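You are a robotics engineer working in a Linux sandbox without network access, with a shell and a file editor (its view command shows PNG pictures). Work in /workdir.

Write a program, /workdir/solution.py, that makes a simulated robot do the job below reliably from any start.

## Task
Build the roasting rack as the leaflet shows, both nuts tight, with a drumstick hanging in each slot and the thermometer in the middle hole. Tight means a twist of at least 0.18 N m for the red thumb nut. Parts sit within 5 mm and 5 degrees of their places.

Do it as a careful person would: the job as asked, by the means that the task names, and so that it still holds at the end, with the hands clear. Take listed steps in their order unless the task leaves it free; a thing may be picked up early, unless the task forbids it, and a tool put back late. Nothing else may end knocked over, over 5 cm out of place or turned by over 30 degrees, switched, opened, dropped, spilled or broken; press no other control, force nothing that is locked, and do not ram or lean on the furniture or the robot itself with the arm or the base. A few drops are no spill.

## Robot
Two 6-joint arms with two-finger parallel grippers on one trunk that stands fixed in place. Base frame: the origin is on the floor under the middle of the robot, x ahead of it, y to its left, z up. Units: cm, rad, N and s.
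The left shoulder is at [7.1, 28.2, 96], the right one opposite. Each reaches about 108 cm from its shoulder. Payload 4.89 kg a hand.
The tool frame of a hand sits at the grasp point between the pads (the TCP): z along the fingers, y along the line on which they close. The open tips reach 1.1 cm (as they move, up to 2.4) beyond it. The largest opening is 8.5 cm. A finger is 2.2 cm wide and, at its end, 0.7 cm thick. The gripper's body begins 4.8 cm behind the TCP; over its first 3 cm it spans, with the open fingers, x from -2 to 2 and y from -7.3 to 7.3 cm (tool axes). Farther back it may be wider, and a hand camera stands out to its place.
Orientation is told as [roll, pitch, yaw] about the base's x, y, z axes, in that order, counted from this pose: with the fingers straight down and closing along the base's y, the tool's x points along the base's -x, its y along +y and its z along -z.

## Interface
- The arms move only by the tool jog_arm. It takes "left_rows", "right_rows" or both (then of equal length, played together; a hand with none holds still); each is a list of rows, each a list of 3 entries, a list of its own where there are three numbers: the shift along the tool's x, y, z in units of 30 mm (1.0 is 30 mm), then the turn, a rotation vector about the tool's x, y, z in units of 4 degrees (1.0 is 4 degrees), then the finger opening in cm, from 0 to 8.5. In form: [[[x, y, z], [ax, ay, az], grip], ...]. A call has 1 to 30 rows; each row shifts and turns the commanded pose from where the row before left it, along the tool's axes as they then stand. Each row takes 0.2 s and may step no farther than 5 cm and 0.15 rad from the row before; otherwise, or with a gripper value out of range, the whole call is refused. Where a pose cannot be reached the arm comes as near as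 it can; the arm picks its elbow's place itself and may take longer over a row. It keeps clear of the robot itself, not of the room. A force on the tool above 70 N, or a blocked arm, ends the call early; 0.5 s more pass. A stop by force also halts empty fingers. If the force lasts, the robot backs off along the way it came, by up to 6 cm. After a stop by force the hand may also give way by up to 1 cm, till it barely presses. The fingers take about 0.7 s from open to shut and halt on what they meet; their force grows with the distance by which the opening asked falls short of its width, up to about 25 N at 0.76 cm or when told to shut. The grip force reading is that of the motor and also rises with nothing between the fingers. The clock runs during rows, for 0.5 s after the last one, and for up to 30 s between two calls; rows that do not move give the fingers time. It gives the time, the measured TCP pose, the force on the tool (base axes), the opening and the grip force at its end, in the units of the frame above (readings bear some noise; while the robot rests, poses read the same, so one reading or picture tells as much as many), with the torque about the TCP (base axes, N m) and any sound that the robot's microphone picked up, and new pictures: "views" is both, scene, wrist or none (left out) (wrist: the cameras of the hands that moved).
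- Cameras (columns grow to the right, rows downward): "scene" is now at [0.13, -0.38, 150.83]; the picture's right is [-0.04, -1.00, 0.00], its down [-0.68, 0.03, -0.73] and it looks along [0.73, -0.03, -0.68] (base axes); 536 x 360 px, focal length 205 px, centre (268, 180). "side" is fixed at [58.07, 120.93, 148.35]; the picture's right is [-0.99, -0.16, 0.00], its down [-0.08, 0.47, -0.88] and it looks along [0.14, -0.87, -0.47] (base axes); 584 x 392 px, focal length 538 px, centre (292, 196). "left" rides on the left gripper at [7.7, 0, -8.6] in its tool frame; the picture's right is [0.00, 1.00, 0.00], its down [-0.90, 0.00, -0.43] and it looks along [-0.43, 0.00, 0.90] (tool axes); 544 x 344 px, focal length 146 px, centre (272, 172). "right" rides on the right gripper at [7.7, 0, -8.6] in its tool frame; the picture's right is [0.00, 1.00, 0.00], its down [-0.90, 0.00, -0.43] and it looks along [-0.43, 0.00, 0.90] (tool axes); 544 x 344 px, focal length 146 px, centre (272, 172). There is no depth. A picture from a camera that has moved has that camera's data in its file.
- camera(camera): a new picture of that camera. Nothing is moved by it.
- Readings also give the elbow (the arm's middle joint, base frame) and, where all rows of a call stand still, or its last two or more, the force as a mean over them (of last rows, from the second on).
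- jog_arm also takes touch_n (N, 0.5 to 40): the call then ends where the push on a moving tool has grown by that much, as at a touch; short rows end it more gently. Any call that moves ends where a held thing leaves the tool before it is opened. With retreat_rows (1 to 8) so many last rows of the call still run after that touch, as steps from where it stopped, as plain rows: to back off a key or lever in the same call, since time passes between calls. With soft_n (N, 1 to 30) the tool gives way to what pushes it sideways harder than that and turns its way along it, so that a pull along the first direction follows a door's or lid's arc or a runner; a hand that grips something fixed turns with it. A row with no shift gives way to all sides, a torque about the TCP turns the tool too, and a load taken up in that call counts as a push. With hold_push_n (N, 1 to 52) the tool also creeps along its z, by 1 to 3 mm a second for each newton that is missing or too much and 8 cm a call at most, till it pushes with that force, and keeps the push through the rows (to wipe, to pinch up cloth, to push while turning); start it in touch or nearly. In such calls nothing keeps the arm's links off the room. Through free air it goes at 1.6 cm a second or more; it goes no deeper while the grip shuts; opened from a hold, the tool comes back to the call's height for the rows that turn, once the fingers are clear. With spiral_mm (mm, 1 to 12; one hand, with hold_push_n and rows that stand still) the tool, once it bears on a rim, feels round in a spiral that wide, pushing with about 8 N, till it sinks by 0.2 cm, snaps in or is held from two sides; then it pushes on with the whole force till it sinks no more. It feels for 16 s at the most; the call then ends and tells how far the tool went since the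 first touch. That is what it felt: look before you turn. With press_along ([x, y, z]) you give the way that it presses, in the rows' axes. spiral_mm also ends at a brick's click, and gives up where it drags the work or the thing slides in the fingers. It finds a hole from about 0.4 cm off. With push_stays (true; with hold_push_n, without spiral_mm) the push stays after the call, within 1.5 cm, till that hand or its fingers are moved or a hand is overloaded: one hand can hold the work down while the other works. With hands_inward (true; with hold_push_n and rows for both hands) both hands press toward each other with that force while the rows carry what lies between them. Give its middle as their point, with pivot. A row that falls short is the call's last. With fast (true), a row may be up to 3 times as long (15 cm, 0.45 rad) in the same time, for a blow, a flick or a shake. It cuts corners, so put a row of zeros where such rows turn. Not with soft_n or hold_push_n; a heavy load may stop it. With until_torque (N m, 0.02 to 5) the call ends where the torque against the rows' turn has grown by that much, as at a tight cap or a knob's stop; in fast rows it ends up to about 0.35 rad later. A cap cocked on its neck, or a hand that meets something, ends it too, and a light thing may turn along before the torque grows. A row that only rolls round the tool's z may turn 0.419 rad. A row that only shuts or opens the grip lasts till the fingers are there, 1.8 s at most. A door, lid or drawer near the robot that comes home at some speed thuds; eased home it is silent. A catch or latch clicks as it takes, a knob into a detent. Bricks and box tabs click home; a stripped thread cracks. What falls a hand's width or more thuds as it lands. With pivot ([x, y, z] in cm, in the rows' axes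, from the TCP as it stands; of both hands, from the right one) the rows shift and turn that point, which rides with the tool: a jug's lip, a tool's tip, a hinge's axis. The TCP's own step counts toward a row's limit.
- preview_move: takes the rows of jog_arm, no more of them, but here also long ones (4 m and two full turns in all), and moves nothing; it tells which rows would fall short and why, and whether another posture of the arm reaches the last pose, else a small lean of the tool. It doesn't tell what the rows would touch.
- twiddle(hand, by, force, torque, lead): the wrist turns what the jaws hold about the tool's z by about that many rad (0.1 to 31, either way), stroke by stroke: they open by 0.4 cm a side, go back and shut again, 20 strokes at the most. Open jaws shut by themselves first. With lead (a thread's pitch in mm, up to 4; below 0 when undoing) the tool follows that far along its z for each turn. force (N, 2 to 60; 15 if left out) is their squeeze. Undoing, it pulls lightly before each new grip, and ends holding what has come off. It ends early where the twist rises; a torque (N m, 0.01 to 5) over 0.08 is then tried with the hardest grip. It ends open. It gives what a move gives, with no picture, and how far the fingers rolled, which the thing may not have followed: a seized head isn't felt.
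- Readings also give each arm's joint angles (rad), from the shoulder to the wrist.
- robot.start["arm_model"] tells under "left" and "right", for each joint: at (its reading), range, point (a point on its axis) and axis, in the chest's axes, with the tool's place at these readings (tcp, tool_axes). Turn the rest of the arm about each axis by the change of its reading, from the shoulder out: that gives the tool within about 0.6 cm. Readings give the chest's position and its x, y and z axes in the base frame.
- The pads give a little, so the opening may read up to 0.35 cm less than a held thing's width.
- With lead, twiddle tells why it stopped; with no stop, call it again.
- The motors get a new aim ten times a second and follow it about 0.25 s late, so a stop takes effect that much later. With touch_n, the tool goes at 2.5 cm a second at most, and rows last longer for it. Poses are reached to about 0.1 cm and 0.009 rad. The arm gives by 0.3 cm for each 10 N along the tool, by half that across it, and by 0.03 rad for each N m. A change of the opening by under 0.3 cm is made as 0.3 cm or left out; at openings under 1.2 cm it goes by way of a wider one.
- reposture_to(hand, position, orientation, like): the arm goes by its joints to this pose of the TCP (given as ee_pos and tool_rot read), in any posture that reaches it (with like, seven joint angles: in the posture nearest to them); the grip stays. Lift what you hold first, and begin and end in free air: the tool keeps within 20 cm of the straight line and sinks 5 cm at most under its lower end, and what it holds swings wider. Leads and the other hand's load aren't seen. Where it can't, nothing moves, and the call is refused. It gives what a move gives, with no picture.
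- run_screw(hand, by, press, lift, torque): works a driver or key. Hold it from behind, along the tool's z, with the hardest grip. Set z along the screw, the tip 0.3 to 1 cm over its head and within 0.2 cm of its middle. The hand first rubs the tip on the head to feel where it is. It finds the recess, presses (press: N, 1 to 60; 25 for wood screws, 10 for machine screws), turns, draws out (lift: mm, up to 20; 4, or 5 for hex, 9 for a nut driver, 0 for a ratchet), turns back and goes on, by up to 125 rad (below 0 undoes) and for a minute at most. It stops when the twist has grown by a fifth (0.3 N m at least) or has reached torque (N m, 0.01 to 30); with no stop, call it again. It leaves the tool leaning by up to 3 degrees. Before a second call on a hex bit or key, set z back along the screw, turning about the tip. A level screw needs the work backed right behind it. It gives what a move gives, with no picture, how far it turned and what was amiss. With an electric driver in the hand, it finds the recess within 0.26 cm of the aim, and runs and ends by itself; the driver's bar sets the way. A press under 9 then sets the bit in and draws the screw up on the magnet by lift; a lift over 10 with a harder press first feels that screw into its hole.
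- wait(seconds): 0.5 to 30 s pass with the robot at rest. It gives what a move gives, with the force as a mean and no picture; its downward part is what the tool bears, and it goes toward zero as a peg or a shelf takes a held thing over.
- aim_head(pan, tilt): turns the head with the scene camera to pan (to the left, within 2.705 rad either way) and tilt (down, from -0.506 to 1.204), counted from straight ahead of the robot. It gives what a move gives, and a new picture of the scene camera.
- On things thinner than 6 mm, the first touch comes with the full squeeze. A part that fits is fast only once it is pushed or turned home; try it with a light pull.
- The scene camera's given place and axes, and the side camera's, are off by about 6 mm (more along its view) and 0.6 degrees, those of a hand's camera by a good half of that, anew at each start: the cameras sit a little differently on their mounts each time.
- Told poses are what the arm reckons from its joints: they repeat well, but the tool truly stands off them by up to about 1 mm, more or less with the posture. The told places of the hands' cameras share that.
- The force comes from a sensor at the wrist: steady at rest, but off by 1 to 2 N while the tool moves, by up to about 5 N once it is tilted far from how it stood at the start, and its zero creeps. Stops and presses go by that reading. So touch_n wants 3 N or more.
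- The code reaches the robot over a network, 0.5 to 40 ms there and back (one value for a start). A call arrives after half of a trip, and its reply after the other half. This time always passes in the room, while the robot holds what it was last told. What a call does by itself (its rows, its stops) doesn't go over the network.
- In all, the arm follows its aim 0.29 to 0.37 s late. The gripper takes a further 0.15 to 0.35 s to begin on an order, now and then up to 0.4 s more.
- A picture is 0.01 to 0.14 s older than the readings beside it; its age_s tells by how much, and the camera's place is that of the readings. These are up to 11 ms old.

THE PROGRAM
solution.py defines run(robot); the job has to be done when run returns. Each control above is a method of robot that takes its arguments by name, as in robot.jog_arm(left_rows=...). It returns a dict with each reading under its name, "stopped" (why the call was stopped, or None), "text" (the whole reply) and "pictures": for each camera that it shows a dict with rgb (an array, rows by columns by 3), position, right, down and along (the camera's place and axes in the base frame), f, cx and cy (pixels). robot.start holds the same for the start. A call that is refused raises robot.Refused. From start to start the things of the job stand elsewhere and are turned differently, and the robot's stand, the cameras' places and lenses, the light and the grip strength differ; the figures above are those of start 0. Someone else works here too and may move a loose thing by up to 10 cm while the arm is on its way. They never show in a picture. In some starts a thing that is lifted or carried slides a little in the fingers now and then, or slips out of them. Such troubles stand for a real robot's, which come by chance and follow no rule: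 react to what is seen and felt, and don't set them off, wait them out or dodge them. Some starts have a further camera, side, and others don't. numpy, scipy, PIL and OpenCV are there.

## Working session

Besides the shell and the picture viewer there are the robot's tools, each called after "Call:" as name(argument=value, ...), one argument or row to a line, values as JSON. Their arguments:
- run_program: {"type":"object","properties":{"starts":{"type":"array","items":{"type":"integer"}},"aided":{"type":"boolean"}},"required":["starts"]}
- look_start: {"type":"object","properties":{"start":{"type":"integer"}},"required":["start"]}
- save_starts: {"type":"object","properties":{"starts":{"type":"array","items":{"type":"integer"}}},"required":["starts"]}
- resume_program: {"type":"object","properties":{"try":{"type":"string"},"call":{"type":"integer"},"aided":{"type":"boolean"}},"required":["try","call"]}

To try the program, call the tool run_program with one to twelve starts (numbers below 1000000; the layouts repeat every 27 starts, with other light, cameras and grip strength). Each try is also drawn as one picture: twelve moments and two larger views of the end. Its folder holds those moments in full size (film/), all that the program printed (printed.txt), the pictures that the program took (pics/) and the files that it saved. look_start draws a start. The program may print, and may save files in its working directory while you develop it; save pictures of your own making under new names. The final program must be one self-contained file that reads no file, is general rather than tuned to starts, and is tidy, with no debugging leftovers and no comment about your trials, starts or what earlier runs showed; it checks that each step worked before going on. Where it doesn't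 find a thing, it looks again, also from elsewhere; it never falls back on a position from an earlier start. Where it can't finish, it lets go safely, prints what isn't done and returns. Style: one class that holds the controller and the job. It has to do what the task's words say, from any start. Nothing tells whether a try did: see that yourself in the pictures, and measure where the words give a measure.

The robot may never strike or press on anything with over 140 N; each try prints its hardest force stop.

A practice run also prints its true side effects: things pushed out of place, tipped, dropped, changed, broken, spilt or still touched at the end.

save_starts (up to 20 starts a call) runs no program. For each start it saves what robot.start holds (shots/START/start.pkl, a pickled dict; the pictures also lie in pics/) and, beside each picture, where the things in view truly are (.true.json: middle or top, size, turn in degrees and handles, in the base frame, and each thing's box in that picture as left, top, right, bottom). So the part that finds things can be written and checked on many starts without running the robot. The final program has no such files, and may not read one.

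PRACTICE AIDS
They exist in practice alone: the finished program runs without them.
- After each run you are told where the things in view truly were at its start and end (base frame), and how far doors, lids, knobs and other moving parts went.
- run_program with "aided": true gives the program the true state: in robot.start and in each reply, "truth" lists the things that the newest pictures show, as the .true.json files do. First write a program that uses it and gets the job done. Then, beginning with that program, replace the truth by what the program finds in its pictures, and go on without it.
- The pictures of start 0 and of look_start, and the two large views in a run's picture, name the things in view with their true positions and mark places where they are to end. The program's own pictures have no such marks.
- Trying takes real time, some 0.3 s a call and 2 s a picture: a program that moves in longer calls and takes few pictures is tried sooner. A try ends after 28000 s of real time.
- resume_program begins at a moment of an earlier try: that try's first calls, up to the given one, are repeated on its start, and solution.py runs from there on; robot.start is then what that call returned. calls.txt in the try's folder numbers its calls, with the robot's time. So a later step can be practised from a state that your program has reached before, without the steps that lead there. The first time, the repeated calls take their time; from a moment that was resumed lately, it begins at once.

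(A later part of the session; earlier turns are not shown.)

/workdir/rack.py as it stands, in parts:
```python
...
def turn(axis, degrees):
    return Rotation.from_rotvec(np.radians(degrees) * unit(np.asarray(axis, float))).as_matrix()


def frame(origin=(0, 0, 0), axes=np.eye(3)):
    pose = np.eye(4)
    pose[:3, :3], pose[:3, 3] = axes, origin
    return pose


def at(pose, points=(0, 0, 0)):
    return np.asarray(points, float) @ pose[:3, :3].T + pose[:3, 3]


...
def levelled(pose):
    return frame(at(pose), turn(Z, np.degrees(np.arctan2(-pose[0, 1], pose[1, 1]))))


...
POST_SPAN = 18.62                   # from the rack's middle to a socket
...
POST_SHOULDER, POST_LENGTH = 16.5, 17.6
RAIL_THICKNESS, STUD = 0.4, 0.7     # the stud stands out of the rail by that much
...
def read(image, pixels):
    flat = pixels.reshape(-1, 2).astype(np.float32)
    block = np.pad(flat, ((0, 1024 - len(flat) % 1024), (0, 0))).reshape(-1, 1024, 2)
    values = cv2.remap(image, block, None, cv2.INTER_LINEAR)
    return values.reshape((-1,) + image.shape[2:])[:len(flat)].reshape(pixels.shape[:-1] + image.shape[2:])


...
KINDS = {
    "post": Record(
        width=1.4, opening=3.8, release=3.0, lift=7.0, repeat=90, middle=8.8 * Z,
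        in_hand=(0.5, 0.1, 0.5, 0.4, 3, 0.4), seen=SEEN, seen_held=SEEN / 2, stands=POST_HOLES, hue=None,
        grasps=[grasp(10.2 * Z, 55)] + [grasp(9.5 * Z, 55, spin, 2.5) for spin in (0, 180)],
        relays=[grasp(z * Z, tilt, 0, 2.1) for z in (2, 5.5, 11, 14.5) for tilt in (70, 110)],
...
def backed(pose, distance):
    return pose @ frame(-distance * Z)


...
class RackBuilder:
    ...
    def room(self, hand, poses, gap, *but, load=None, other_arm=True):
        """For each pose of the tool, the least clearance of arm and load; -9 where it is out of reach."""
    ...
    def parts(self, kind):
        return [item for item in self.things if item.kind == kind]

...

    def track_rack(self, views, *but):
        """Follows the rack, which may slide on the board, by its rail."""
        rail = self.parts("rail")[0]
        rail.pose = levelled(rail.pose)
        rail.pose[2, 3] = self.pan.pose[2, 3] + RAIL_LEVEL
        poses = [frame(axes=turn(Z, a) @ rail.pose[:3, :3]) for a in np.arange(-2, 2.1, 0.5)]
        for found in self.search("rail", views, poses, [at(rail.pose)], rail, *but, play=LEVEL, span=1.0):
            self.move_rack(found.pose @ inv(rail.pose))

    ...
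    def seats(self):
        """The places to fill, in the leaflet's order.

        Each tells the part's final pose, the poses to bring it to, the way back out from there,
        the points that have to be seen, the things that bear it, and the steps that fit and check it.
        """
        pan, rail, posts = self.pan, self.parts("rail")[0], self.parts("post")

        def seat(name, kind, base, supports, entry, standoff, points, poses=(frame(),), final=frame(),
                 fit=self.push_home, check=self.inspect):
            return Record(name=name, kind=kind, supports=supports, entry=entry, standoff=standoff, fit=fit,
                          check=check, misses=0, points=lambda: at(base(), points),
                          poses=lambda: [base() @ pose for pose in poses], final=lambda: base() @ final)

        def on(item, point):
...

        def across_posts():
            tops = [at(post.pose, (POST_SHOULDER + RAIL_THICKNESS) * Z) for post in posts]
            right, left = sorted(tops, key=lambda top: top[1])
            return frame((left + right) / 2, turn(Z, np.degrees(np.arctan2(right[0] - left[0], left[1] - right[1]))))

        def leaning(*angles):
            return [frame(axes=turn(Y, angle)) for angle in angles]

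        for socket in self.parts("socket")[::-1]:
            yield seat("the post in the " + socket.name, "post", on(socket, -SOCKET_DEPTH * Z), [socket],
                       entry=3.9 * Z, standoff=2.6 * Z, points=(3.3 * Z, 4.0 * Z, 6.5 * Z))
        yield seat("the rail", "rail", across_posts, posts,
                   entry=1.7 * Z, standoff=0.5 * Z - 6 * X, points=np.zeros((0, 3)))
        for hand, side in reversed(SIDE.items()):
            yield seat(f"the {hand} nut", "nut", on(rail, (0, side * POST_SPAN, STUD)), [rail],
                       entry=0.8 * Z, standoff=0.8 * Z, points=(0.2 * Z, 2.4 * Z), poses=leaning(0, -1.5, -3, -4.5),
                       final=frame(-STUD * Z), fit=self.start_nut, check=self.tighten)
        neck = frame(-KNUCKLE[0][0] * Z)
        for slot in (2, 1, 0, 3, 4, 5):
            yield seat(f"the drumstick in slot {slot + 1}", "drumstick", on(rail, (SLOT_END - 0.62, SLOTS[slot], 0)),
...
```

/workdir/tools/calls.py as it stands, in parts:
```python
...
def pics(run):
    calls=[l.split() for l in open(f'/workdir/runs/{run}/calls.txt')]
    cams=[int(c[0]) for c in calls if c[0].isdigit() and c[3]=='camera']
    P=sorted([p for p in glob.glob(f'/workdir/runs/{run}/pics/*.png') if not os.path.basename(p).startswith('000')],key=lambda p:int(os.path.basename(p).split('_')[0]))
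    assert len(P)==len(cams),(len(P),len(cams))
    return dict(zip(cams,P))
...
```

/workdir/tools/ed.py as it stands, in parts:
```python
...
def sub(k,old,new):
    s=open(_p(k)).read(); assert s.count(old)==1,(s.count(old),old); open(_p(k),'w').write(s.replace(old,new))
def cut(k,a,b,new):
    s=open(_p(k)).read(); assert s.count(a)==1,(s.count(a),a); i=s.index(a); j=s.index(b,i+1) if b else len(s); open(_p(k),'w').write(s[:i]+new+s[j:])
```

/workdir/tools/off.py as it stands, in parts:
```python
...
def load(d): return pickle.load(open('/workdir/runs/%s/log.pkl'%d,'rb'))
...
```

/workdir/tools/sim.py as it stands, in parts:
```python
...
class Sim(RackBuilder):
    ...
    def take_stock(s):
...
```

```bash
cd /workdir; cat tools/sim.py; cat tools/off.py; cat tools/ed.py
```

```text
"sim.py layouts..: kinematic stand-in for the robot, to test the planner"
exec(open('/workdir/tools/off.py').read())
import json,traceback
def layout(n):
    T=[]
    for f in glob.glob('/workdir/shots/%d/pics/*.true.json'%n):
        for u in json.load(open(f))['things']:
            if not any(u['name']==w['name'] and norm(np.subtract(u['centre'],w['centre']))<1 for w in T): T.append(u)
    return T
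class Sim(RackBuilder):
    def __init__(s,n,verbose=0,noise=0):
        r={'time':0}
        for h in SIDE: r.update({h+'_ee_pos':at(PARK[h]),h+'_tool_rot':[0,0,0],h+'_finger_gap':8.5,h+'_grasp_force':0,h+'_wrist_force':[0,0,0],h+'_torque':[0,0,0]})
        super().__init__(Record(start=r,Refused=KeyError)); s.n=n; s.v=verbose; s.out=[]; s.target=None; s.low=(9,''); s.step=''; s.rng=np.random.default_rng(n+noise); s.noise=noise
    def take_stock(s):
        T=layout(s.n); c=[u['centre'] for u in T if 'rail' in u['name']][0]; x,y=round(c[0]-.1)-12.5,c[1]
        s.pan=thing('pan','pan',frame((x-.27,y,79))); s.board=thing('board','board',frame((x-1.5,y,75.4))); s.things+=[s.board,thing('stands','stands',s.board.pose),s.pan]
        s.things+=[thing(h+' socket','socket',s.pan.pose@frame(d*POST_SPAN*Y)) for h,d in SIDE.items()]
        for t in s.things[2:]: t.seated=True
        s.things+=[thing('tray','tray',frame((x+2.5,y+d*33.4,75.4))) for d in(1,-1)]
        s.things+=[thing('post %d'%k,'post',s.board.pose@frame(p)) for k,p in enumerate(POST_HOLES)]+[thing('rail','rail',s.board.pose@frame(RAIL_REST)),thing('thermometer','thermometer',s.board.pose@frame(PROBE_REST))]
        s.things+=[thing('drumstick %d'%k,'drumstick',frame((x+2.5,y+d,77.9),turn(Y,90))) for k,d in enumerate((40,33.4,26.8,-26.8,-33.4,-40))]
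        N=[u for u in T if 'nut' in u['name']]; assert len(N)==2,N
        for k,u in enumerate(N): s.things.append(thing('nut %d'%k,'nut',frame(u['centre'],turn(Z,(u['yaw']%180+90) if u['tilt']>45 else 0)@turn(Y,90*(u['tilt']>45)))@frame(-.8*Z)))
        if s.noise:
            for t in s.things: t.pose=shifted(t.pose,s.rng.normal(0,.08,3)*(1,1,.5))
    def say(s,*a):
        s.out.append(' '.join(map(str,a)))
        if s.v: print(s.out[-1])
    def call(s,control,**a):
        r=s.reading; r['stopped']=None
        if control=='twiddle': r['fingers rolled']=37
        for h in SIDE:
            if h+'_rows' in a:
                P=[s.tool(h)]
                for sh,tu,g in a[h+'_rows']: P.append(P[-1]@frame(np.multiply(sh,3),Rotation.from_rotvec(np.radians(tu)*4).as_matrix()))
                P=np.array(P); r['time']+=.2*len(P)+.3
                gap=max(g,KINDS[s.target.kind].width) if s.target and (s.held[h] or clearance(np.r_[at(P[-1]),0][None],placed(SOLIDS[s.target.kind],s.target.pose))<2.5) else g
                sp,ro,_=posture(h,P)
                if sp.min()<0 or abs(ro).max()>3.1: s.say('   UNREACHABLE',s.step,h,at(P[-1]),'%.1f %.1f'%(sp.min(),abs(ro).max()))
                else:
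                    room=s.room(h,P,gap,s.target,other_arm=False).min()
                    if room>-9 and room<s.low[0]: s.low=(room,s.step+' '+'/'.join(f.name for f in traceback.extract_stack()[-5:-2])+' '+h+' '+s.who(h,P,gap))
                r[h+'_ee_pos']=at(P[-1]); r[h+'_tool_rot']=Rotation.from_matrix(P[-1][:3,:3]@DOWNWARD).as_euler('xyz'); r[h+'_finger_gap']=gap; r[h+'_grasp_force']=5*(g<gap)
        for h,p in s.held.items():
            if p: p.pose=s.tool(h)@p.grip
        return 'torque asked' if control=='twiddle' else None
    def who(s,h,P,gap):
        B=np.concatenate([carried(hand_balls(gap),P),posture(h,P)[2]],1); T=[t for t in s.things if t is not s.target]
        c=[clearance(B,placed(SOLIDS[t.kind],t.pose)) for t in T]; k=int(np.argmin([x.min() for x in c])); i=c[k].argmin()
        b=clearance(B[i][:,None],placed(SOLIDS[T[k].kind],T[k].pose)).argmin(); n=len(hand_balls(gap))
        return '%s ball %s row %d/%d'%(T[k].name,hand_balls(gap)[b] if b<n else 'arm%d'%(b-n),i,len(P))
    def look(s,c): return Record(pose=s.tool(c)@CAMERA)
    def measure(s,*a,**k): return True
    def track_rack(s,*a): pass
    def observe(s,*a): return True
    def make_up_slide(s,*a): return False
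    def feel(s,h,goal,force,step=.3):
        way=at(goal)-at(s.tool(h)); s.jog(h,between(s.tool(h),shifted(goal,-unit(way)*{10:.3,6:.3,4:.3,3:.1,5:.2*bool(s.held[h])}[force]),1,.05)); return True
    def start_thread(s,h,goal):
        s.move(h,goal); f=min(ROLL_LIMIT-.3-posture(h,s.tool(h)[None])[1][0],3.5); n=s.held[h]
        s.jog(h,[n.pose@frame(axes=turn(Z,-np.degrees(r)))@inv(n.grip) for r in np.arange(0,f,.14)]); return True
    def take(s,h,part,g):
        s.target=part; T=part.pose@g; s.say('  take',h,part.name,middle_of(part),'slope %.0f'%np.degrees(T[2,1]),'along',T[:3,2],'spare %.1f roll %.1f'%tuple(x[0] for x in posture(h,T[None])[:2]),'room %.2f'%s.room(h,T[None],KINDS[part.kind].opening,part,other_arm=False)[0])
        return super().take(h,part,g)
    def put_down(s,h,rest): s.say('  put down',at(rest)); super().put_down(h,rest)
    def align(s,h,seat):
        T=super().align(h,seat); s.say('  put ',h,'along',T[:3,2],'spare %.1f roll %.1f'%tuple(x[0] for x in posture(h,T[None])[:2]),'room %.2f'%s.room(h,T[None],KINDS[seat.kind].release,s.target,other_arm=False)[0],'watcher',np.round(at(s.tool(OTHER[h])@CAMERA)-(seat.points()[0] if len(seat.points()) else 0))); return T
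    def install(s,seat):
        s.step=seat.name; s.say(seat.name); s.place(s.fetch(seat),seat)
is_plausible=lambda *a:True
def simulate(n,v=0,noise=0):
    s=Sim(n,v,noise); t=time.time(); s.take_stock(); bad=''
    try:
        for seat in s.seats(): s.install(seat)
        s.stand_clear()
    except RuntimeError as e: bad='FAIL %s: %s %s'%(s.step,e,[f.name for f in traceback.extract_tb(e.__traceback__)][2:]); s.exc=e
    print(n,at(s.pan.pose)[:2],'%.0fs cpu %.0f'%(s.reading['time'],time.time()-t),'low %.2f %s'%s.low,'relays',sum('put down' in l for l in s.out),'slopes',[l.split('slope ')[1].split()[0] for l in s.out if 'take' in l and 'drumstick' in l],[l for l in s.out if 'UNR' in l][:1] or '',bad,flush=True); return s
if __name__=='__main__':
    for n in [a for a in sys.argv[1:] if a.isdigit()]: simulate(int(n),'-v' in sys.argv,'-n' in sys.argv)
"offline replay helpers; exec after building"
import sys,glob,pickle,time,numpy as np,cv2
from PIL import Image
for _f in sorted(glob.glob('/workdir/src/[a-z]_*.py')): exec(compile(open(_f).read(),_f,'exec'))
np.set_printoptions(precision=2,suppress=True,linewidth=170)
def load(d): return pickle.load(open('/workdir/runs/%s/log.pkl'%d,'rb'))
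def mk(v,told=False):
    raw=cv2.imdecode(v['png'],1); t=v['told']
    pose=frame(t['position'],Rotation.from_matrix(np.column_stack([t[k] for k in('right','down','along')])).as_matrix()) if told else v['pose'].copy()
    return Record(raw=raw,rgb=cv2.GaussianBlur(raw.astype(np.float32)/255,(0,0),.6),slopes={},trusted=False,f=v['f'],centre=v['centre'],pose=pose,
        free=np.unpackbits(v['free'])[:np.prod(v['shape'])].reshape(v['shape']).astype(np.float32),other_arm=v['other_arm'],v=v,camera=v['camera'],tag=v.get('tag'))
def unsnap(s,pose=None):
    t=thing(s['name'],s['kind'],s['pose'].copy() if pose is None else pose.copy()); t.play,t.hinge,t.blockers,t.support=s['play'],s['hinge'],s['blockers'],s['support']
    if s['shape'] in globals(): t.shape=globals()[s['shape']]
    return t
def rv(T): return np.r_[T[:3,3],np.degrees(Rotation.from_matrix(T[:3,:3]).as_rotvec())]
def overlay(v,parts,s=4,box=None,pad=12,dots=True):
    px=[draw(v,p.shape,p.pose,p.blockers)[1] for p in parts]; a=np.vstack(px+[project(v,np.array([middle_of(p) for p in parts]))[0]]) if px else None
    H,W=v.raw.shape[:2]
    l,t,r,b=box or (int(np.clip(a[:,0].min()-pad,0,W-20)),int(np.clip(a[:,1].min()-pad,0,H-20)),int(np.clip(a[:,0].max()+pad,20,W)),int(np.clip(a[:,1].max()+pad,20,H)))
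    if s>20: s=min(10,s/max(r-l,b-t))
    im=cv2.resize(v.raw[t:b,l:r],None,fx=s,fy=s,interpolation=cv2.INTER_CUBIC)
    for a in px*dots:
        for q,f in zip(a,read(v.free,a)):
            cv2.circle(im,tuple(np.round(np.clip((q-(l,t)+.5)*s-.5,-9999,9999)).astype(int).tolist()),1 if s>1.5 else 0,(0,255,0) if f>.9 else (255,0,255),-1)
    return im
def save(path,ims,cols=1):
    rows=[]
    for k in range(0,len(ims),cols):
        r=ims[k:k+cols]; h=max(i.shape[0] for i in r)
        rows.append(np.hstack([np.pad(i,((0,h-i.shape[0]),(0,2),(0,0))) for i in r]))
    w=max(i.shape[1] for i in rows)
    Image.fromarray(np.vstack([np.pad(i,((0,2),(0,w-i.shape[1]),(0,0))) for i in rows])).save(path)
TRUE={'post':'post','rail':'rail','nut':'nut','drumstick':'drum','thermometer':'thermo','pan':'pan','tray':'tray'}
def centre_of(t):
    return at(t.pose,{'post':(0,0,8.8),'rail':(-.12,0,-.2),'nut':(0,0,.8),'thermometer':(0,0,-2.75),'pan':(.27,0,-1.8),'tray':(0,0,.95)}.get(t.kind,(0,0,0)))
def err(t,truth):
    c=centre_of(t); T=[u for u in truth if t.kind in TRUE and TRUE[t.kind] in u['name']]
    return c-min(T,key=lambda u:norm(u['centre']-c))['centre'] if T else np.full(3,np.nan)
def plane(v,T,ar,br,s,g=1):
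    u=np.arange(ar[0],ar[1],np.sign(ar[1]-ar[0])/s); w=np.arange(br[0],br[1],np.sign(br[1]-br[0])/s)
    P=at(T,np.stack([*np.meshgrid(u,w),np.zeros((len(w),len(u)))],-1)); px=project(v,P)[0].astype(np.float32)
    im=cv2.remap(v.raw,px,None,cv2.INTER_CUBIC).copy()
    if g:
        for k in np.arange(np.ceil(min(ar)/g)*g,max(ar),g):
            x=min(int(round(abs(k-ar[0])*s)),im.shape[1]-1); im[::6,x]=(0,255,0); cv2.putText(im,'%g'%k,(x+1,10),0,.35,(255,255,0))
        for k in np.arange(np.ceil(min(br)/g)*g,max(br),g):
            y=min(int(round(abs(k-br[0])*s)),im.shape[0]-1); im[y,::6]=(0,255,0); cv2.putText(im,'%g'%k,(1,y-1),0,.35,(255,255,0))
    return im
def job():
    return RackBuilder(Record(start={},Refused=KeyError))
"edit helpers: exec in a script; sub(file, old, new), cut(file, from, to, new)"
import glob
def _p(k): return glob.glob('/workdir/src/%s_*.py'%k)[0] if len(k)==1 else '/workdir/'+k
def sub(k,old,new):
    s=open(_p(k)).read(); assert s.count(old)==1,(s.count(old),old); open(_p(k),'w').write(s.replace(old,new))
def cut(k,a,b,new):
    s=open(_p(k)).read(); assert s.count(a)==1,(s.count(a),a); i=s.index(a); j=s.index(b,i+1) if b else len(s); open(_p(k),'w').write(s[:i]+new+s[j:])
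```

```bash
cd /workdir; cat > tools/slotroom.py <<'EOF'
__name__='x'
exec(open('/workdir/tools/sim.py').read())
def state(n,slot):
    s=Sim(n); s.take_stock()
    for seat in s.seats():
        if seat.name.endswith('slot %d'%slot): return s,seat
        p=[p for p in s.parts(seat.kind) if not p.seated][0]; p.pose=seat.final(); p.seated=True
n=int(sys.argv[1])
for slot,h in ((6,'left'),(6,'right'),(5,'left'),(1,'right'),(2,'right')):
    s,seat=state(n,slot); part=[p for p in s.parts('drumstick') if not p.seated][0]; print('slot',slot,h)
    H=np.arange(-78,79,6); print('      ',' '.join('%4d'%x for x in H))
    for g in KINDS['drumstick'].grasps[:2]:
      for k in (0,1,2,3):
        T=np.array([seat.poses()[k]@frame(axes=turn(Z,a))@g for a in H]); O=T.copy(); O[:,:3,3]+=seat.entry
        r=np.min([s.room(h,S,4.8,part,other_arm=False) for S in (T,O,backed(T,2.4))],0)
        print('t%.0f l%d'%(np.degrees(np.arccos(-g[2,2])),3*k),' '.join('%4.1f'%x if x>-9 else '    ' for x in r))
EOF
python tools/slotroom.py 17
```

```text
slot 6 left
        -78  -72  -66  -60  -54  -48  -42  -36  -30  -24  -18  -12   -6    0    6   12   18   24   30   36   42   48   54   60   66   72   78
t70 l0           -1.1 -1.5 -1.2 -1.2 -0.7 -0.4 -0.0 -0.0  0.1  0.1 -0.1 -0.2 -0.2 -0.4 -0.9 -1.5 -1.9 -2.1 -2.0 -2.1 -2.0                -2.6
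t70 l3           -1.5 -1.3 -1.2 -0.9 -0.4 -0.1  0.0  0.1  0.2  0.2  0.0 -0.1 -0.2 -0.2 -0.6 -1.2 -1.7 -2.0 -2.1 -2.1 -2.0 -2.3      -2.5 -2.5
t70 l6      -1.3 -1.4 -1.0 -1.0 -0.6 -0.2  0.1  0.2  0.3  0.3  0.3  0.2  0.0 -0.1 -0.1 -0.3 -0.9 -1.4 -1.9 -2.1 -2.0 -2.0 -1.9 -2.5 -2.8 -2.5
t70 l9 -1.3 -1.3 -1.0 -1.0 -0.8 -0.3  0.1  0.3  0.5  0.4  0.4  0.3  0.4  0.2  0.0 -0.0 -0.1 -0.5 -1.1 -1.6 -2.1 -2.2 -1.9 -1.9 -2.2 -2.8 -2.6
t76 l0                -1.5 -1.3 -1.0 -0.6 -0.4  0.0 -0.0  0.1  0.1 -0.1 -0.2 -0.2 -0.4 -0.9 -1.5 -2.0 -2.3 -2.2 -2.1                         
t76 l3                -1.3 -1.2 -0.7 -0.3 -0.0  0.0  0.2  0.2  0.2  0.0 -0.1 -0.2 -0.2 -0.6 -1.2 -1.7 -2.2 -2.3 -2.1                         
t76 l6                -1.2 -0.9 -0.4 -0.0  0.1  0.2  0.3  0.3  0.3  0.2  0.0 -0.1 -0.1 -0.3 -0.9 -1.4 -2.0 -2.4 -2.3                         
t76 l9                -1.0 -0.6 -0.2  0.2  0.3  0.5  0.4  0.4  0.4  0.4  0.2  0.0 -0.0 -0.1 -0.5 -1.1 -1.7 -2.2 -2.5                         
slot 6 right
        -78  -72  -66  -60  -54  -48  -42  -36  -30  -24  -18  -12   -6    0    6   12   18   24   30   36   42   48   54   60   66   72   78
t70 l0                                                         0.1 -0.1 -0.2 -0.2 -0.4 -0.9 -1.5 -1.9 -2.1 -2.0 -2.1 -2.0 -2.6 -2.7 -2.1 -2.6
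t70 l3                                                    0.2  0.2  0.0 -0.1 -0.2 -0.2 -0.6 -1.2 -1.7 -2.0 -2.1 -2.1 -2.0 -2.3 -2.8 -2.5 -2.5
t70 l6                                                    0.3  0.3  0.2  0.0 -0.1 -0.1 -0.3 -0.9 -1.4 -1.9 -2.1 -2.0 -2.0 -1.9 -2.5 -2.8 -2.5
t70 l9                                                    0.4  0.3  0.4  0.2  0.0 -0.0 -0.1 -0.5 -1.1 -1.6 -2.1 -2.2 -1.9 -1.9 -2.2 -2.8 -2.6
t76 l0                                                             -0.4 -0.5 -0.6 -0.7 -0.9 -1.5 -2.0 -2.3 -2.2 -2.1 -2.0 -2.6 -2.8 -2.2 -3.0
t76 l3                                                         0.2  0.0 -0.1 -0.2 -0.2 -0.6 -1.2 -1.7 -2.2 -2.3 -2.1 -2.0 -2.3 -2.9 -2.5 -2.8
t76 l6                                                    0.3  0.3  0.2  0.0 -0.1 -0.1 -0.3 -0.9 -1.4 -2.0 -2.4 -2.3 -2.0 -2.1 -2.5 -2.9 -2.5
t76 l9                                                    0.4  0.4  0.4  0.2  0.0 -0.0 -0.1 -0.5 -1.1 -1.7 -2.2 -2.5 -2.2 -1.9 -2.1 -2.7 -2.7
slot 5 left
        -78  -72  -66  -60  -54  -48  -42  -36  -30  -24  -18  -12   -6    0    6   12   18   24   30   36   42   48   54   60   66   72   78
t70 l0      -1.3 -1.1 -0.9 -1.0  0.0  0.6  0.5  0.3  0.3  0.2  0.1 -0.1 -0.2 -0.2 -0.4 -0.9 -1.5 -1.9 -2.1 -2.0 -2.1                -2.1 -2.6
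t70 l3      -1.3 -0.8 -0.9 -0.7  0.3  0.8  0.6  0.4  0.3  0.3  0.2  0.0 -0.1 -0.2 -0.2 -0.6 -1.2 -1.7 -2.0 -2.1 -2.1 -2.0           -2.5 -2.5
t70 l6      -1.4 -0.7 -0.9 -0.5  0.5  0.9  0.7  0.5  0.4  0.3  0.3  0.2  0.0 -0.1 -0.1 -0.3 -0.9 -1.4 -1.9 -2.1 -2.0 -2.0 -1.9 -2.5 -2.8 -2.5
t70 l9 -2.1 -1.4 -0.7 -0.9 -0.3  0.7  1.1  0.9  0.7  0.5  0.4  0.3  0.4  0.2  0.0 -0.0 -0.1 -0.5 -1.1 -1.6 -2.1 -2.2 -1.9 -1.9 -2.2 -2.8 -2.6
t76 l0                -2.4 -1.9 -1.1 -0.2  0.5  0.4  0.3  0.3  0.1 -0.1 -0.2 -0.2 -0.4 -0.9 -1.5 -2.0 -2.3 -2.2                              
t76 l3                -1.4 -0.9 -0.1  0.7  0.6  0.4  0.3  0.3  0.2  0.0 -0.1 -0.2 -0.2 -0.6 -1.2 -1.7 -2.2 -2.3                              
t76 l6                -1.1 -0.3  0.7  1.0  0.8  0.6  0.4  0.3  0.3  0.2  0.0 -0.1 -0.1 -0.3 -0.9 -1.4 -2.0 -2.4 -2.3                         
t76 l9                -1.0 -0.0  1.0  1.2  0.9  0.7  0.5  0.4  0.4  0.4  0.2  0.0 -0.0 -0.1 -0.5 -1.1 -1.7 -2.2 -2.5                         
slot 1 right
        -78  -72  -66  -60  -54  -48  -42  -36  -30  -24  -18  -12   -6    0    6   12   18   24   30   36   42   48   54   60   66   72   78
t70 l0      -2.1                -2.1 -2.0 -2.1 -1.9 -1.5 -0.9 -0.4 -0.2 -0.2 -0.1  0.1  0.1 -0.0 -0.0 -0.5 -0.7 -1.2 -1.2 -1.5 -1.8 -1.5     
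t70 l3      -2.5 -2.8      -2.0 -2.1 -2.1 -2.0 -1.7 -1.2 -0.6 -0.2 -0.2 -0.1  0.0  0.2  0.2  0.1  0.0 -0.1 -0.4 -0.9 -1.2 -1.3 -1.5 -1.2 -1.3
t70 l6           -2.5 -1.9 -2.0 -2.0 -2.1 -1.9 -1.4 -0.9 -0.3 -0.1 -0.1  0.0  0.2  0.3  0.3  0.3  0.2  0.1 -0.2 -0.6 -1.0 -1.0 -1.4 -1.3 -1.3
t70 l9           -2.2 -1.9 -1.9 -2.2 -2.1 -1.6 -1.1 -0.5 -0.1 -0.0  0.0  0.2  0.4  0.3  0.4  0.4  0.5  0.3  0.1 -0.3 -0.8 -1.0 -1.0 -1.3 -1.3
t76 l0                                    -2.3 -2.0 -1.5 -0.9 -0.4 -0.2 -0.2 -0.1  0.1  0.1 -0.1 -0.6 -1.2 -1.3 -1.2 -2.5 -3.7 -5.0          
t76 l3                               -2.3 -2.2 -1.7 -1.2 -0.6 -0.2 -0.2 -0.1  0.0  0.2  0.2  0.2 -0.1 -0.7 -0.9 -0.7 -2.0 -3.1 -4.1          
t76 l6                               -2.4 -2.0 -1.4 -0.9 -0.3 -0.1 -0.1  0.0  0.2  0.3  0.3  0.3  0.2 -0.1 -0.3 -0.4 -1.3 -2.3 -3.3          
t76 l9                               -2.2 -1.7 -1.1 -0.5 -0.1 -0.0  0.0  0.2  0.4  0.4  0.4  0.4  0.5  0.3  0.2 -0.2 -0.6 -1.5 -2.5          
slot 2 right
        -78  -72  -66  -60  -54  -48  -42  -36  -30  -24  -18  -12   -6    0    6   12   18   24   30   36   42   48   54   60   66   72   78
t70 l0                               -2.0 -2.1 -1.9 -1.5 -0.9 -0.4 -0.2 -0.2 -0.1  0.1  0.2  0.2 -1.0 -1.9 -2.6 -3.4 -4.0 -3.8 -3.2 -2.7 -1.8
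t70 l3                -2.3 -2.0 -2.1 -2.1 -2.0 -1.7 -1.2 -0.6 -0.2 -0.2 -0.1  0.0  0.2  0.3  0.3 -0.3 -1.1 -1.8 -2.6 -3.1 -3.1 -2.5 -1.9 -1.9
t70 l6                -1.9 -2.0 -2.0 -2.1 -1.9 -1.4 -0.9 -0.3 -0.1 -0.1  0.0  0.2  0.3  0.3  0.4  0.5 -0.2 -1.0 -1.8 -2.3 -2.3 -1.8 -1.4 -2.0
t70 l9                -1.9 -1.9 -2.2 -2.1 -1.6 -1.1 -0.5 -0.1 -0.0  0.0  0.2  0.4  0.3  0.4  0.5  0.7  0.6 -0.2 -1.0 -1.5 -1.6 -1.2 -1.4 -2.1
t76 l0                                    -2.3 -2.0 -1.5 -0.9 -0.4 -0.3 -0.2 -0.2 -0.2 -0.2 -0.4 -1.6 -2.7 -3.6 -4.7 -5.6 -5.0 -5.5 -6.1     
t76 l3                                    -2.2 -1.7 -1.2 -0.6 -0.2 -0.2 -0.1  0.0  0.2  0.3  0.1 -1.2 -2.2 -3.1 -4.2 -5.2 -4.8 -5.3 -5.6     
t76 l6                                    -2.0 -1.4 -0.9 -0.3 -0.1 -0.1  0.0  0.2  0.3  0.3  0.4 -0.7 -1.6 -2.5 -3.5 -4.5 -4.4 -4.7 -4.9     
t76 l9                               -2.2 -1.7 -1.1 -0.5 -0.1 -0.0  0.0  0.2  0.4  0.4  0.4  0.5  0.0 -0.8 -1.7 -2.7 -3.6 -3.7 -3.9 -4.2     
```

```bash
cd /workdir; awk 'NR>=105 && NR<=215' runs/041_start206/calls.txt | awk '{printf "%s:%s:%s ", $1,$2,substr($4,1,3)}' | fold -w 220; echo; python tools/calls.py 041_start206 128 200 4 0.62
```

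```text
105:201.8:cam 106:202.7:jog 107:208.8:jog 108:210.4:jog 109:211.4:wai 110:213.2:jog 111:215.4:jog 112:216.4:wai 113:216.5:cam 114:217.5:wai 115:217.5:cam 116:222.3:jog 117:223.5:jog 118:224.5:wai 119:224.5:cam 120:225.6:
jog 121:226.6:wai 122:226.6:cam 123:227.5:jog 124:229.5:jog 125:230.9:jog 126:232.0:wai 127:234.6:jog 128:235.6:wai 129:235.6:cam 130:246.1:jog 131:246.9:jog 132:250.4:jog 133:253.4:jog 134:254.4:wai 135:254.4:cam 136:25
5.5:wai 137:255.5:cam 138:256.6:wai 139:256.6:cam 140:257.6:wai 141:257.6:cam 142:259.1:jog 143:260.2:wai 144:260.2:cam 145:261.2:wai 146:261.2:cam 147:262.1:jog 148:268.2:jog 149:270.0:jog 150:271.0:wai 151:272.7:jog 15
2:275.4:jog 153:276.4:wai 154:276.4:cam 155:277.5:wai 156:277.5:cam 157:282.7:jog 158:284.3:jog 159:290.3:jog 160:291.1:jog 161:292.2:wai 162:292.2:cam 163:293.1:jog 164:294.2:wai 165:294.2:cam 166:295.1:jog 167:296.9:jo
g 168:298.7:jog 169:299.8:wai 170:301.2:jog 171:303.5:jog 172:304.5:wai 173:304.5:cam 174:306.2:jog 175:307.2:wai 176:307.2:cam 177:309.8:jog 178:310.8:wai 179:310.8:cam 180:315.2:jog 181:316.2:wai 182:316.2:cam 183:322.
9:jog 184:325.4:jog 185:328.8:jog 186:329.8:wai 187:329.9:cam 188:333.4:jog 189:334.4:wai 190:334.4:cam 191:337.1:jog 192:338.1:wai 193:338.1:cam 194:343.2:jog 195:349.1:jog 196:351.2:jog 197:352.2:wai 198:352.2:cam 199:
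357.1:jog 200:358.1:wai 201:358.1:cam 202:360.1:jog 203:361.1:wai 204:361.1:cam 205:374.1:jog 206:375.1:wai 207:375.1:cam 208:376.1:jog 209:377.1:wai 210:377.1:cam 211:378.0:jog 212:379.8:jog 213:381.6:jog 214:382.7:wai 
215:384.3:jog 
129 s/153_left.png [58.96 44.42 91.55] [ 0.99  0.01 -0.16]
135 s/160_left.png [72.71 24.61 91.2 ] [ 0.99 -0.   -0.17]
137 /162_right.png [84.1   1.9  87.65] [-0.    0.99 -0.16]
139 s/164_left.png [72.71 24.61 91.21] [ 0.99 -0.   -0.17]
141 /166_right.png [84.1   1.9  87.65] [-0.    0.99 -0.16]
144 s/169_left.png [72.74 24.61 88.68] [ 0.99 -0.   -0.17]
146 /171_right.png [84.1   1.89 87.65] [-0.    0.99 -0.16]
154 s/180_left.png [68.69 24.52 87.21] [ 0.99 -0.   -0.17]
156 /182_right.png [83.07  7.3  90.3 ] [ 0.61  0.62 -0.49]
162 s/189_left.png [90.25  5.94 95.07] [ 0.25  0.   -0.97]
165 s/192_left.png [92.24  5.87 92.66] [ 0.24  0.   -0.97]
173 /201_right.png [ 60.04 -27.94 108.41] [ 0.72  0.   -0.7 ]
176 /204_right.png [ 72.84 -38.96 107.95] [ 0.51  0.   -0.86]
179 /207_right.png [ 74.54 -23.88 108.51] [ 0.43 -0.   -0.9 ]
182 /211_right.png [ 76.3  -25.63 108.71] [-0.    0.43 -0.9 ]
187 /216_right.png [ 66.61  -1.89 108.55] [ 0.43 -0.   -0.9 ]
190 /220_right.png [ 76.12  -0.2  108.53] [ 0.01 -0.43 -0.9 ]
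193 /223_right.png [ 85.68 -10.17 111.79] [ 0.13 -0.21 -0.97]
198 s/229_left.png [83.3   4.79 85.46] [ 0.61  0.62 -0.49]
```

View /workdir/v/a.png

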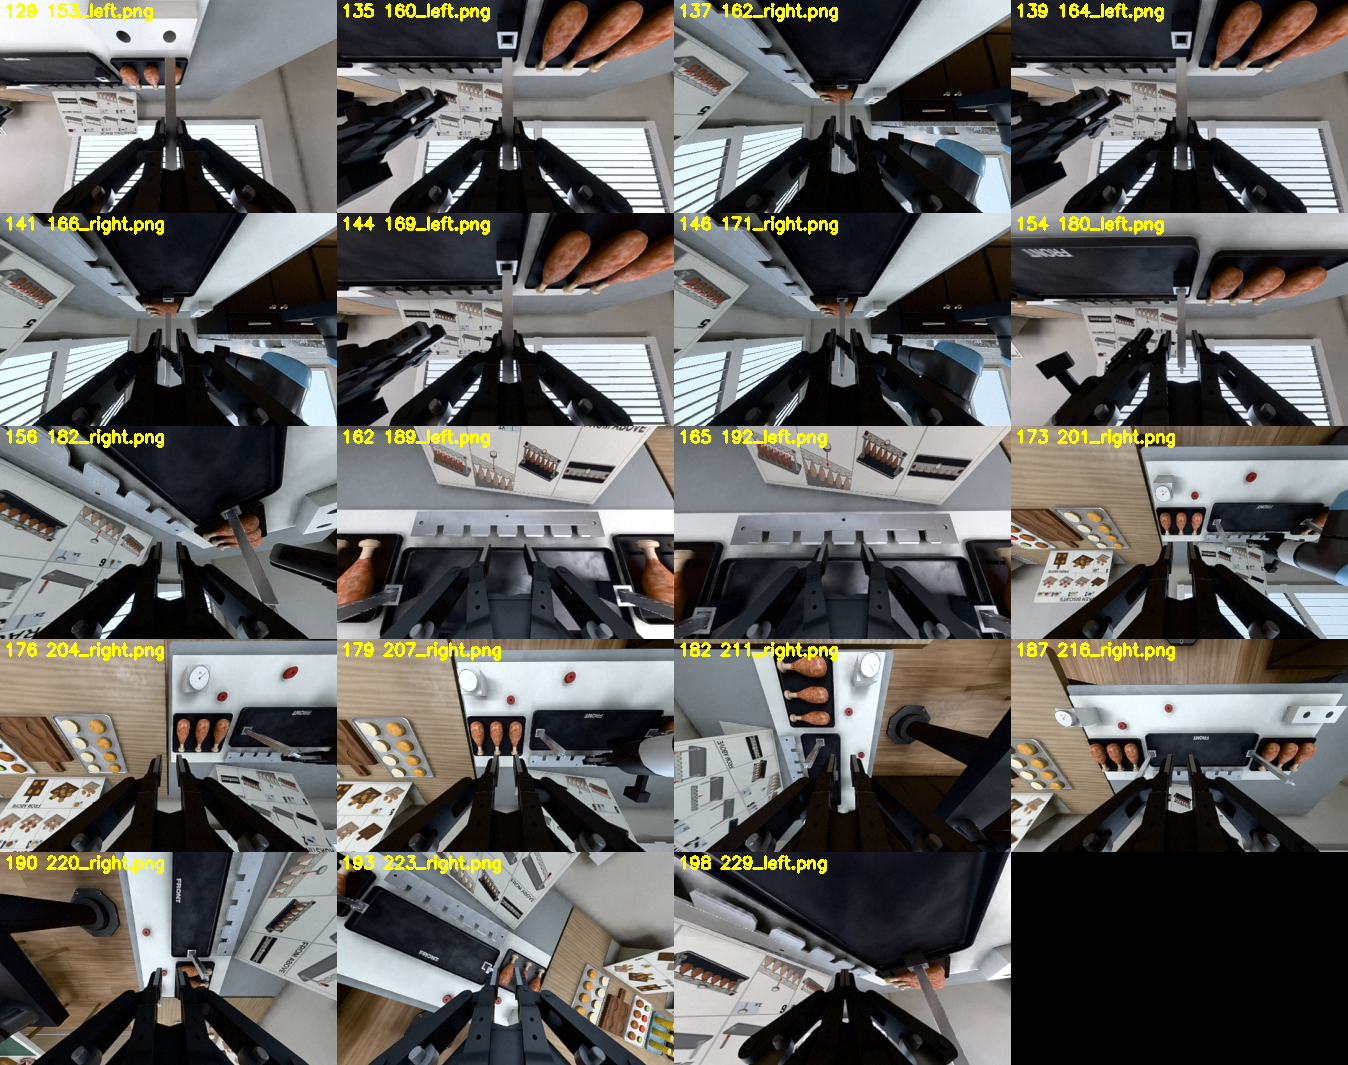

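```bash
cd /workdir; cat > tools/moddrift.py <<'EOF'
exec(open('/workdir/tools/off.py').read())
import os
for run in sorted(sum([glob.glob(f'/workdir/runs/{r}*/log.pkl') for r in sys.argv[1:]],[])):
    L=pickle.load(open(run,'rb')); print(run.split('/')[-2])
    for k in ('the right nut','the drumstick in slot 3','the drumstick in slot 4','the drumstick in slot 6','the thermometer'):
        if k not in L['snaps']: continue
        T=L['snaps'][k]['things']; rail=levelled(np.array([t['pose'] for t in T if t['kind']=='rail'][0]))
        o=[]
        for kind,z in (('post',16.9),('post',0),('socket',0)):
            P=sorted([at(inv(rail)@np.array(t['pose']),z*Z) for t in T if t['kind']==kind],key=lambda p:p[1])
            o.append('%s%d %s %s'%(kind,z,(P[0]+POST_SPAN*Y)[:2],(P[1]-POST_SPAN*Y)[:2]))
        print('  %-8s'%k[-8:],' '.join(o))
EOF
python tools/moddrift.py 040
```

```text
040_start115
  ight nut post16 [ 0.12 -0.09] [-0.04  0.02] post0 [0.08 0.01] [-0.06 -0.03] socket0 [ 0.02 -0.15] [-0.1 -0.2]
  n slot 3 post16 [ 0.06 -0.16] [ 0.01 -0.05] post0 [ 0.02 -0.07] [-0.01 -0.1 ] socket0 [-0.05 -0.23] [-0.06 -0.27]
  n slot 4 post16 [-0.32 -0.55] [-0.32 -0.44] post0 [-0.36 -0.46] [-0.34 -0.49] socket0 [-0.43 -0.62] [-0.38 -0.66]
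  n slot 6 post16 [-0.44 -0.51] [-0.34 -0.4 ] post0 [-0.48 -0.42] [-0.35 -0.45] socket0 [-0.55 -0.57] [-0.4  -0.62]
  rmometer post16 [-0.7  -0.43] [-0.42 -0.32] post0 [-0.74 -0.34] [-0.44 -0.37] socket0 [-0.81 -0.49] [-0.48 -0.54]
040_start145
  ight nut post16 [0.17 0.04] [-0.02  0.09] post0 [0.13 0.09] [0.02 0.13] socket0 [ 0.12 -0.02] [-0.16 -0.02]
  n slot 3 post16 [0.22 0.03] [-0.05  0.09] post0 [0.18 0.08] [-0.01  0.13] socket0 [ 0.17 -0.02] [-0.19 -0.02]
  n slot 4 post16 [-0.14 -0.55] [-0.71 -0.5 ] post0 [-0.18 -0.5 ] [-0.67 -0.46] socket0 [-0.18 -0.6 ] [-0.85 -0.61]
  n slot 6 post16 [-0.24 -0.54] [-0.82 -0.49] post0 [-0.28 -0.49] [-0.79 -0.45] socket0 [-0.29 -0.59] [-0.96 -0.6 ]
  rmometer post16 [-0.52 -0.47] [-0.91 -0.41] post0 [-0.56 -0.41] [-0.87 -0.37] socket0 [-0.57 -0.52] [-1.05 -0.52]
040_start179
  ight nut post16 [0.15 0.09] [ 0.05 -0.15] post0 [0.04 0.08] [ 0.1  -0.09] socket0 [ 0.1  -0.05] [ 0.02 -0.06]
  n slot 3 post16 [0.19 0.07] [ 0.07 -0.16] post0 [0.08 0.07] [ 0.13 -0.1 ] socket0 [ 0.14 -0.06] [ 0.05 -0.07]
  n slot 4 post16 [-0.15 -0.27] [-0.87 -0.51] post0 [-0.27 -0.27] [-0.82 -0.45] socket0 [-0.2 -0.4] [-0.9  -0.42]
  n slot 6 post16 [-0.38 -0.56] [-0.84 -0.8 ] post0 [-0.5  -0.56] [-0.79 -0.74] socket0 [-0.43 -0.69] [-0.87 -0.71]
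  rmometer post16 [-0.72 -0.4 ] [-1.07 -0.64] post0 [-0.84 -0.4 ] [-1.02 -0.58] socket0 [-0.77 -0.53] [-1.1  -0.55]
040_start181
  ight nut post16 [ 0.09 -0.  ] [ 0.09 -0.2 ] post0 [0.13 0.06] [ 0.1  -0.16] socket0 [ 0.17 -0.05] [ 0.09 -0.09]
  n slot 3 post16 [ 0.08 -0.04] [ 0.11 -0.24] post0 [0.11 0.03] [ 0.12 -0.19] socket0 [ 0.16 -0.08] [ 0.12 -0.13]
  n slot 4 post16 [-1.23 -0.99] [-0.53 -1.19] post0 [-1.19 -0.92] [-0.52 -1.15] socket0 [-1.15 -1.03] [-0.52 -1.09]
  n slot 6 post16 [-2.05 -1.11] [-0.64 -1.33] post0 [-2.01 -1.04] [-0.63 -1.29] socket0 [-1.96 -1.16] [-0.63 -1.23]
  rmometer post16 [-2.13 -1.17] [-0.75 -1.39] post0 [-2.09 -1.1 ] [-0.74 -1.34] socket0 [-2.04 -1.21] [-0.74 -1.28]
040_start185
  ight nut post16 [ 0.13 -0.1 ] [ 0.01 -0.01] post0 [-0.05 -0.07] [-0.07 -0.01] socket0 [ 0.08 -0.03] [ 0.09 -0.06]
  n slot 3 post16 [ 0.17 -0.14] [ 0.04 -0.05] post0 [-0.01 -0.1 ] [-0.04 -0.04] socket0 [ 0.12 -0.06] [ 0.12 -0.09]
  n slot 4 post16 [-0.77 -0.55] [-0.46 -0.47] post0 [-0.95 -0.52] [-0.54 -0.46] socket0 [-0.82 -0.48] [-0.38 -0.52]
  n slot 6 post16 [-0.84 -0.49] [-0.39 -0.41] post0 [-1.02 -0.46] [-0.47 -0.4 ] socket0 [-0.89 -0.42] [-0.31 -0.46]
  rmometer post16 [-0.97 -0.3 ] [-0.5  -0.22] post0 [-1.15 -0.27] [-0.59 -0.21] socket0 [-1.02 -0.23] [-0.43 -0.27]
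040_start186
  ight nut post16 [-0.01 -0.1 ] [-0.01 -0.14] post0 [-0.03 -0.11] [-0.   -0.09] socket0 [ 0.12 -0.15] [ 0.19 -0.17]
  n slot 3 post16 [ 0.15 -0.13] [ 0.15 -0.17] post0 [ 0.13 -0.14] [ 0.16 -0.12] socket0 [ 0.28 -0.17] [ 0.35 -0.19]
  n slot 4 post16 [-0.2 -0.6] [-0.36 -0.64] post0 [-0.22 -0.62] [-0.34 -0.6 ] socket0 [-0.07 -0.65] [-0.15 -0.67]
  n slot 6 post16 [-0.28 -0.69] [-0.13 -0.73] post0 [-0.3 -0.7] [-0.11 -0.68] socket0 [-0.15 -0.74] [ 0.08 -0.76]
  rmometer post16 [-0.45 -0.66] [-0.08 -0.71] post0 [-0.46 -0.68] [-0.07 -0.66] socket0 [-0.32 -0.71] [ 0.12 -0.73]
040_start187
  ight nut post16 [ 0.11 -0.09] [-0.03  0.04] post0 [ 0.05 -0.03] [-0.26  0.13] socket0 [ 0.05 -0.  ] [-0.16 -0.09]
  n slot 3 post16 [ 0.08 -0.07] [0.01 0.06] post0 [ 0.02 -0.01] [-0.22  0.16] socket0 [0.02 0.02] [-0.11 -0.07]
  n slot 4 post16 [-1.5  -0.89] [-0.57 -0.78] post0 [-1.56 -0.83] [-0.8  -0.67] socket0 [-1.56 -0.8 ] [-0.7  -0.91]
  n slot 6 post16 [-1.55 -1.  ] [-0.59 -0.89] post0 [-1.61 -0.94] [-0.82 -0.78] socket0 [-1.61 -0.91] [-0.72 -1.02]
  rmometer post16 [-1.83 -1.02] [-0.65 -0.91] post0 [-1.9  -0.96] [-0.87 -0.81] socket0 [-1.9  -0.93] [-0.78 -1.04]
040_start188
  ight nut post16 [-0.06  0.01] [0.12 0.06] post0 [-0.02  0.04] [0.09 0.12] socket0 [-0.2   0.15] [0.08 0.11]
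  n slot 3 post16 [-0.07  0.08] [0.01 0.12] post0 [-0.03  0.11] [-0.02  0.18] socket0 [-0.21  0.22] [-0.03  0.17]
  n slot 4 post16 [-1.23 -0.56] [-0.96 -0.52] post0 [-1.2  -0.53] [-0.99 -0.46] socket0 [-1.38 -0.42] [-1.   -0.46]
  n slot 6 post16 [-1.47 -0.55] [-1.15 -0.5 ] post0 [-1.44 -0.51] [-1.18 -0.44] socket0 [-1.62 -0.41] [-1.19 -0.45]
  rmometer post16 [-1.7  -0.44] [-1.26 -0.39] post0 [-1.66 -0.4 ] [-1.29 -0.33] socket0 [-1.84 -0.3 ] [-1.3  -0.34]
```

```bash
cd /workdir; cp -r src backup/src_041; python - <<'EOF'
exec(open('/workdir/tools/ed.py').read())
sub('f','''    def track_rack(self, views, *but):
        """Follows the rack, which may slide on the board, by its rail."""
        rail = self.parts("rail")[0]
        rail.pose = levelled(rail.pose)
''','''    def across_posts(self):
        """The pose of a rail that lies on the posts."""
        tops = [at(post.pose, (POST_SHOULDER + RAIL_THICKNESS) * Z) for post in self.parts("post")]
        right, left = sorted(tops, key=lambda top: top[1])
        return frame((left + right) / 2, turn(Z, np.degrees(np.arctan2(right[0] - left[0], left[1] - right[1]))))

    def track_rack(self, views, *but):
        """Follows the rack, which may slide on the board, by its rail."""
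        rail = self.parts("rail")[0]
        rail.pose = self.across_posts()
''')
cut('f','        def across_posts():','        def leaning(','')
sub('f','"rail", across_posts, posts,','"rail", self.across_posts, self.parts("post"),')
sub('f','pan, rail, posts = self.pan, self.parts("rail")[0], self.parts("post")','pan, rail = self.pan, self.parts("rail")[0]')
EOF
grep -n "levelled" src/*.py
for s in 202 203; do echo $s; python - <<EOF
import sys; sys.path.insert(0,'tools')
from calls import pics
import json,numpy as np
P=pics('041_start$s'); print(' '.join('%d%s(%.0f,%.0f,%.0f)'%(c,p.split('_')[-1][0],*json.load(open(p[:-4]+'.json'))['position']) for c,p in P.items() if 270<c<(640 if $s==202 else 400)))
EOF
done
```

```text
src/a_geometry.py:82:def levelled(pose):
src/f_job.py:850:            return lambda: frame(at(item.pose, point), levelled(pan.pose)[:3, :3])
202
281l(86,27,107) 284r(83,-34,95) 287r(82,-34,93) 303r(67,-2,82) 305l(70,-3,105) 308r(67,-2,83) 310l(70,-3,105) 313r(68,-2,82) 315l(70,-3,105) 319l(70,-3,105) 321r(72,-1,83) 335r(66,-2,91) 337l(81,12,102) 341r(81,-35,95) 344r(80,-36,92) 358r(68,-11,81) 360l(69,-7,103) 363r(68,-11,81) 365l(69,-7,103) 369l(69,-7,103) 371r(73,-11,81) 384r(67,-11,89) 386l(77,6,101) 390r(81,-29,95) 393r(80,-29,92) 410r(66,-14,83) 412l(70,-11,105) 415r(68,-14,81) 417l(70,-11,105) 421l(70,-11,105) 423r(72,-14,81) 436r(66,-14,90) 438l(77,0,101) 443l(83,36,96) 446l(82,36,93) 458l(81,36,92) 461l(81,36,93) 464l(67,36,97) 467l(59,35,108) 470l(72,46,108) 473l(74,31,109) 476l(76,33,109) 479l(66,9,109) 482l(76,8,109) 485l(85,18,112) 490l(72,30,86) 494l(84,48,86) 498l(94,23,92) 501l(83,36,95) 504l(82,36,93) 516l(80,35,92) 519l(80,35,93) 522l(70,35,107) 525l(60,35,108) 528l(72,46,108) 531l(74,31,109) 534l(76,33,109) 537l(66,9,109) 540l(76,8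,109) 543l(85,18,112) 547r(60,-33,108) 550r(73,-44,108) 553r(74,-29,109) 556r(76,-30,109) 559r(66,-7,109) 562r(76,-5,109) 565r(85,-15,112) 569l(59,35,109) 572l(72,46,108) 575l(74,31,108) 578l(76,33,109) 581l(66,9,109) 584l(76,8,109) 587l(85,18,112) 591l(72,30,86) 595l(84,48,86) 599l(94,23,92) 603l(72,30,86) 607l(84,48,86) 611l(94,23,92) 614r(60,-33,108) 617r(73,-44,108) 620r(74,-29,109) 623r(76,-30,109) 626r(66,-7,109) 629r(76,-5,109) 632r(85,-15,112) 637l(72,30,86)
203
271l(82,25,107) 274r(84,-29,95) 277r(84,-29,92) 301r(83,-28,92) 304r(63,-28,112) 307r(64,-28,109) 310r(77,-39,108) 313r(79,-24,109) 316r(80,-26,109) 319r(71,-2,109) 322r(80,-0,109) 325r(90,-10,112) 330r(86,-40,86) 333r(81,-18,88) 336r(87,-29,94) 339r(84,-32,95) 342r(84,-32,92) 356r(70,3,82) 358l(75,4,105) 361r(71,3,82) 363l(75,4,105) 367l(75,4,105) 369r(75,3,82) 382r(70,3,90) 384l(85,17,102) 388r(84,-31,94) 391r(84,-30,91)
```

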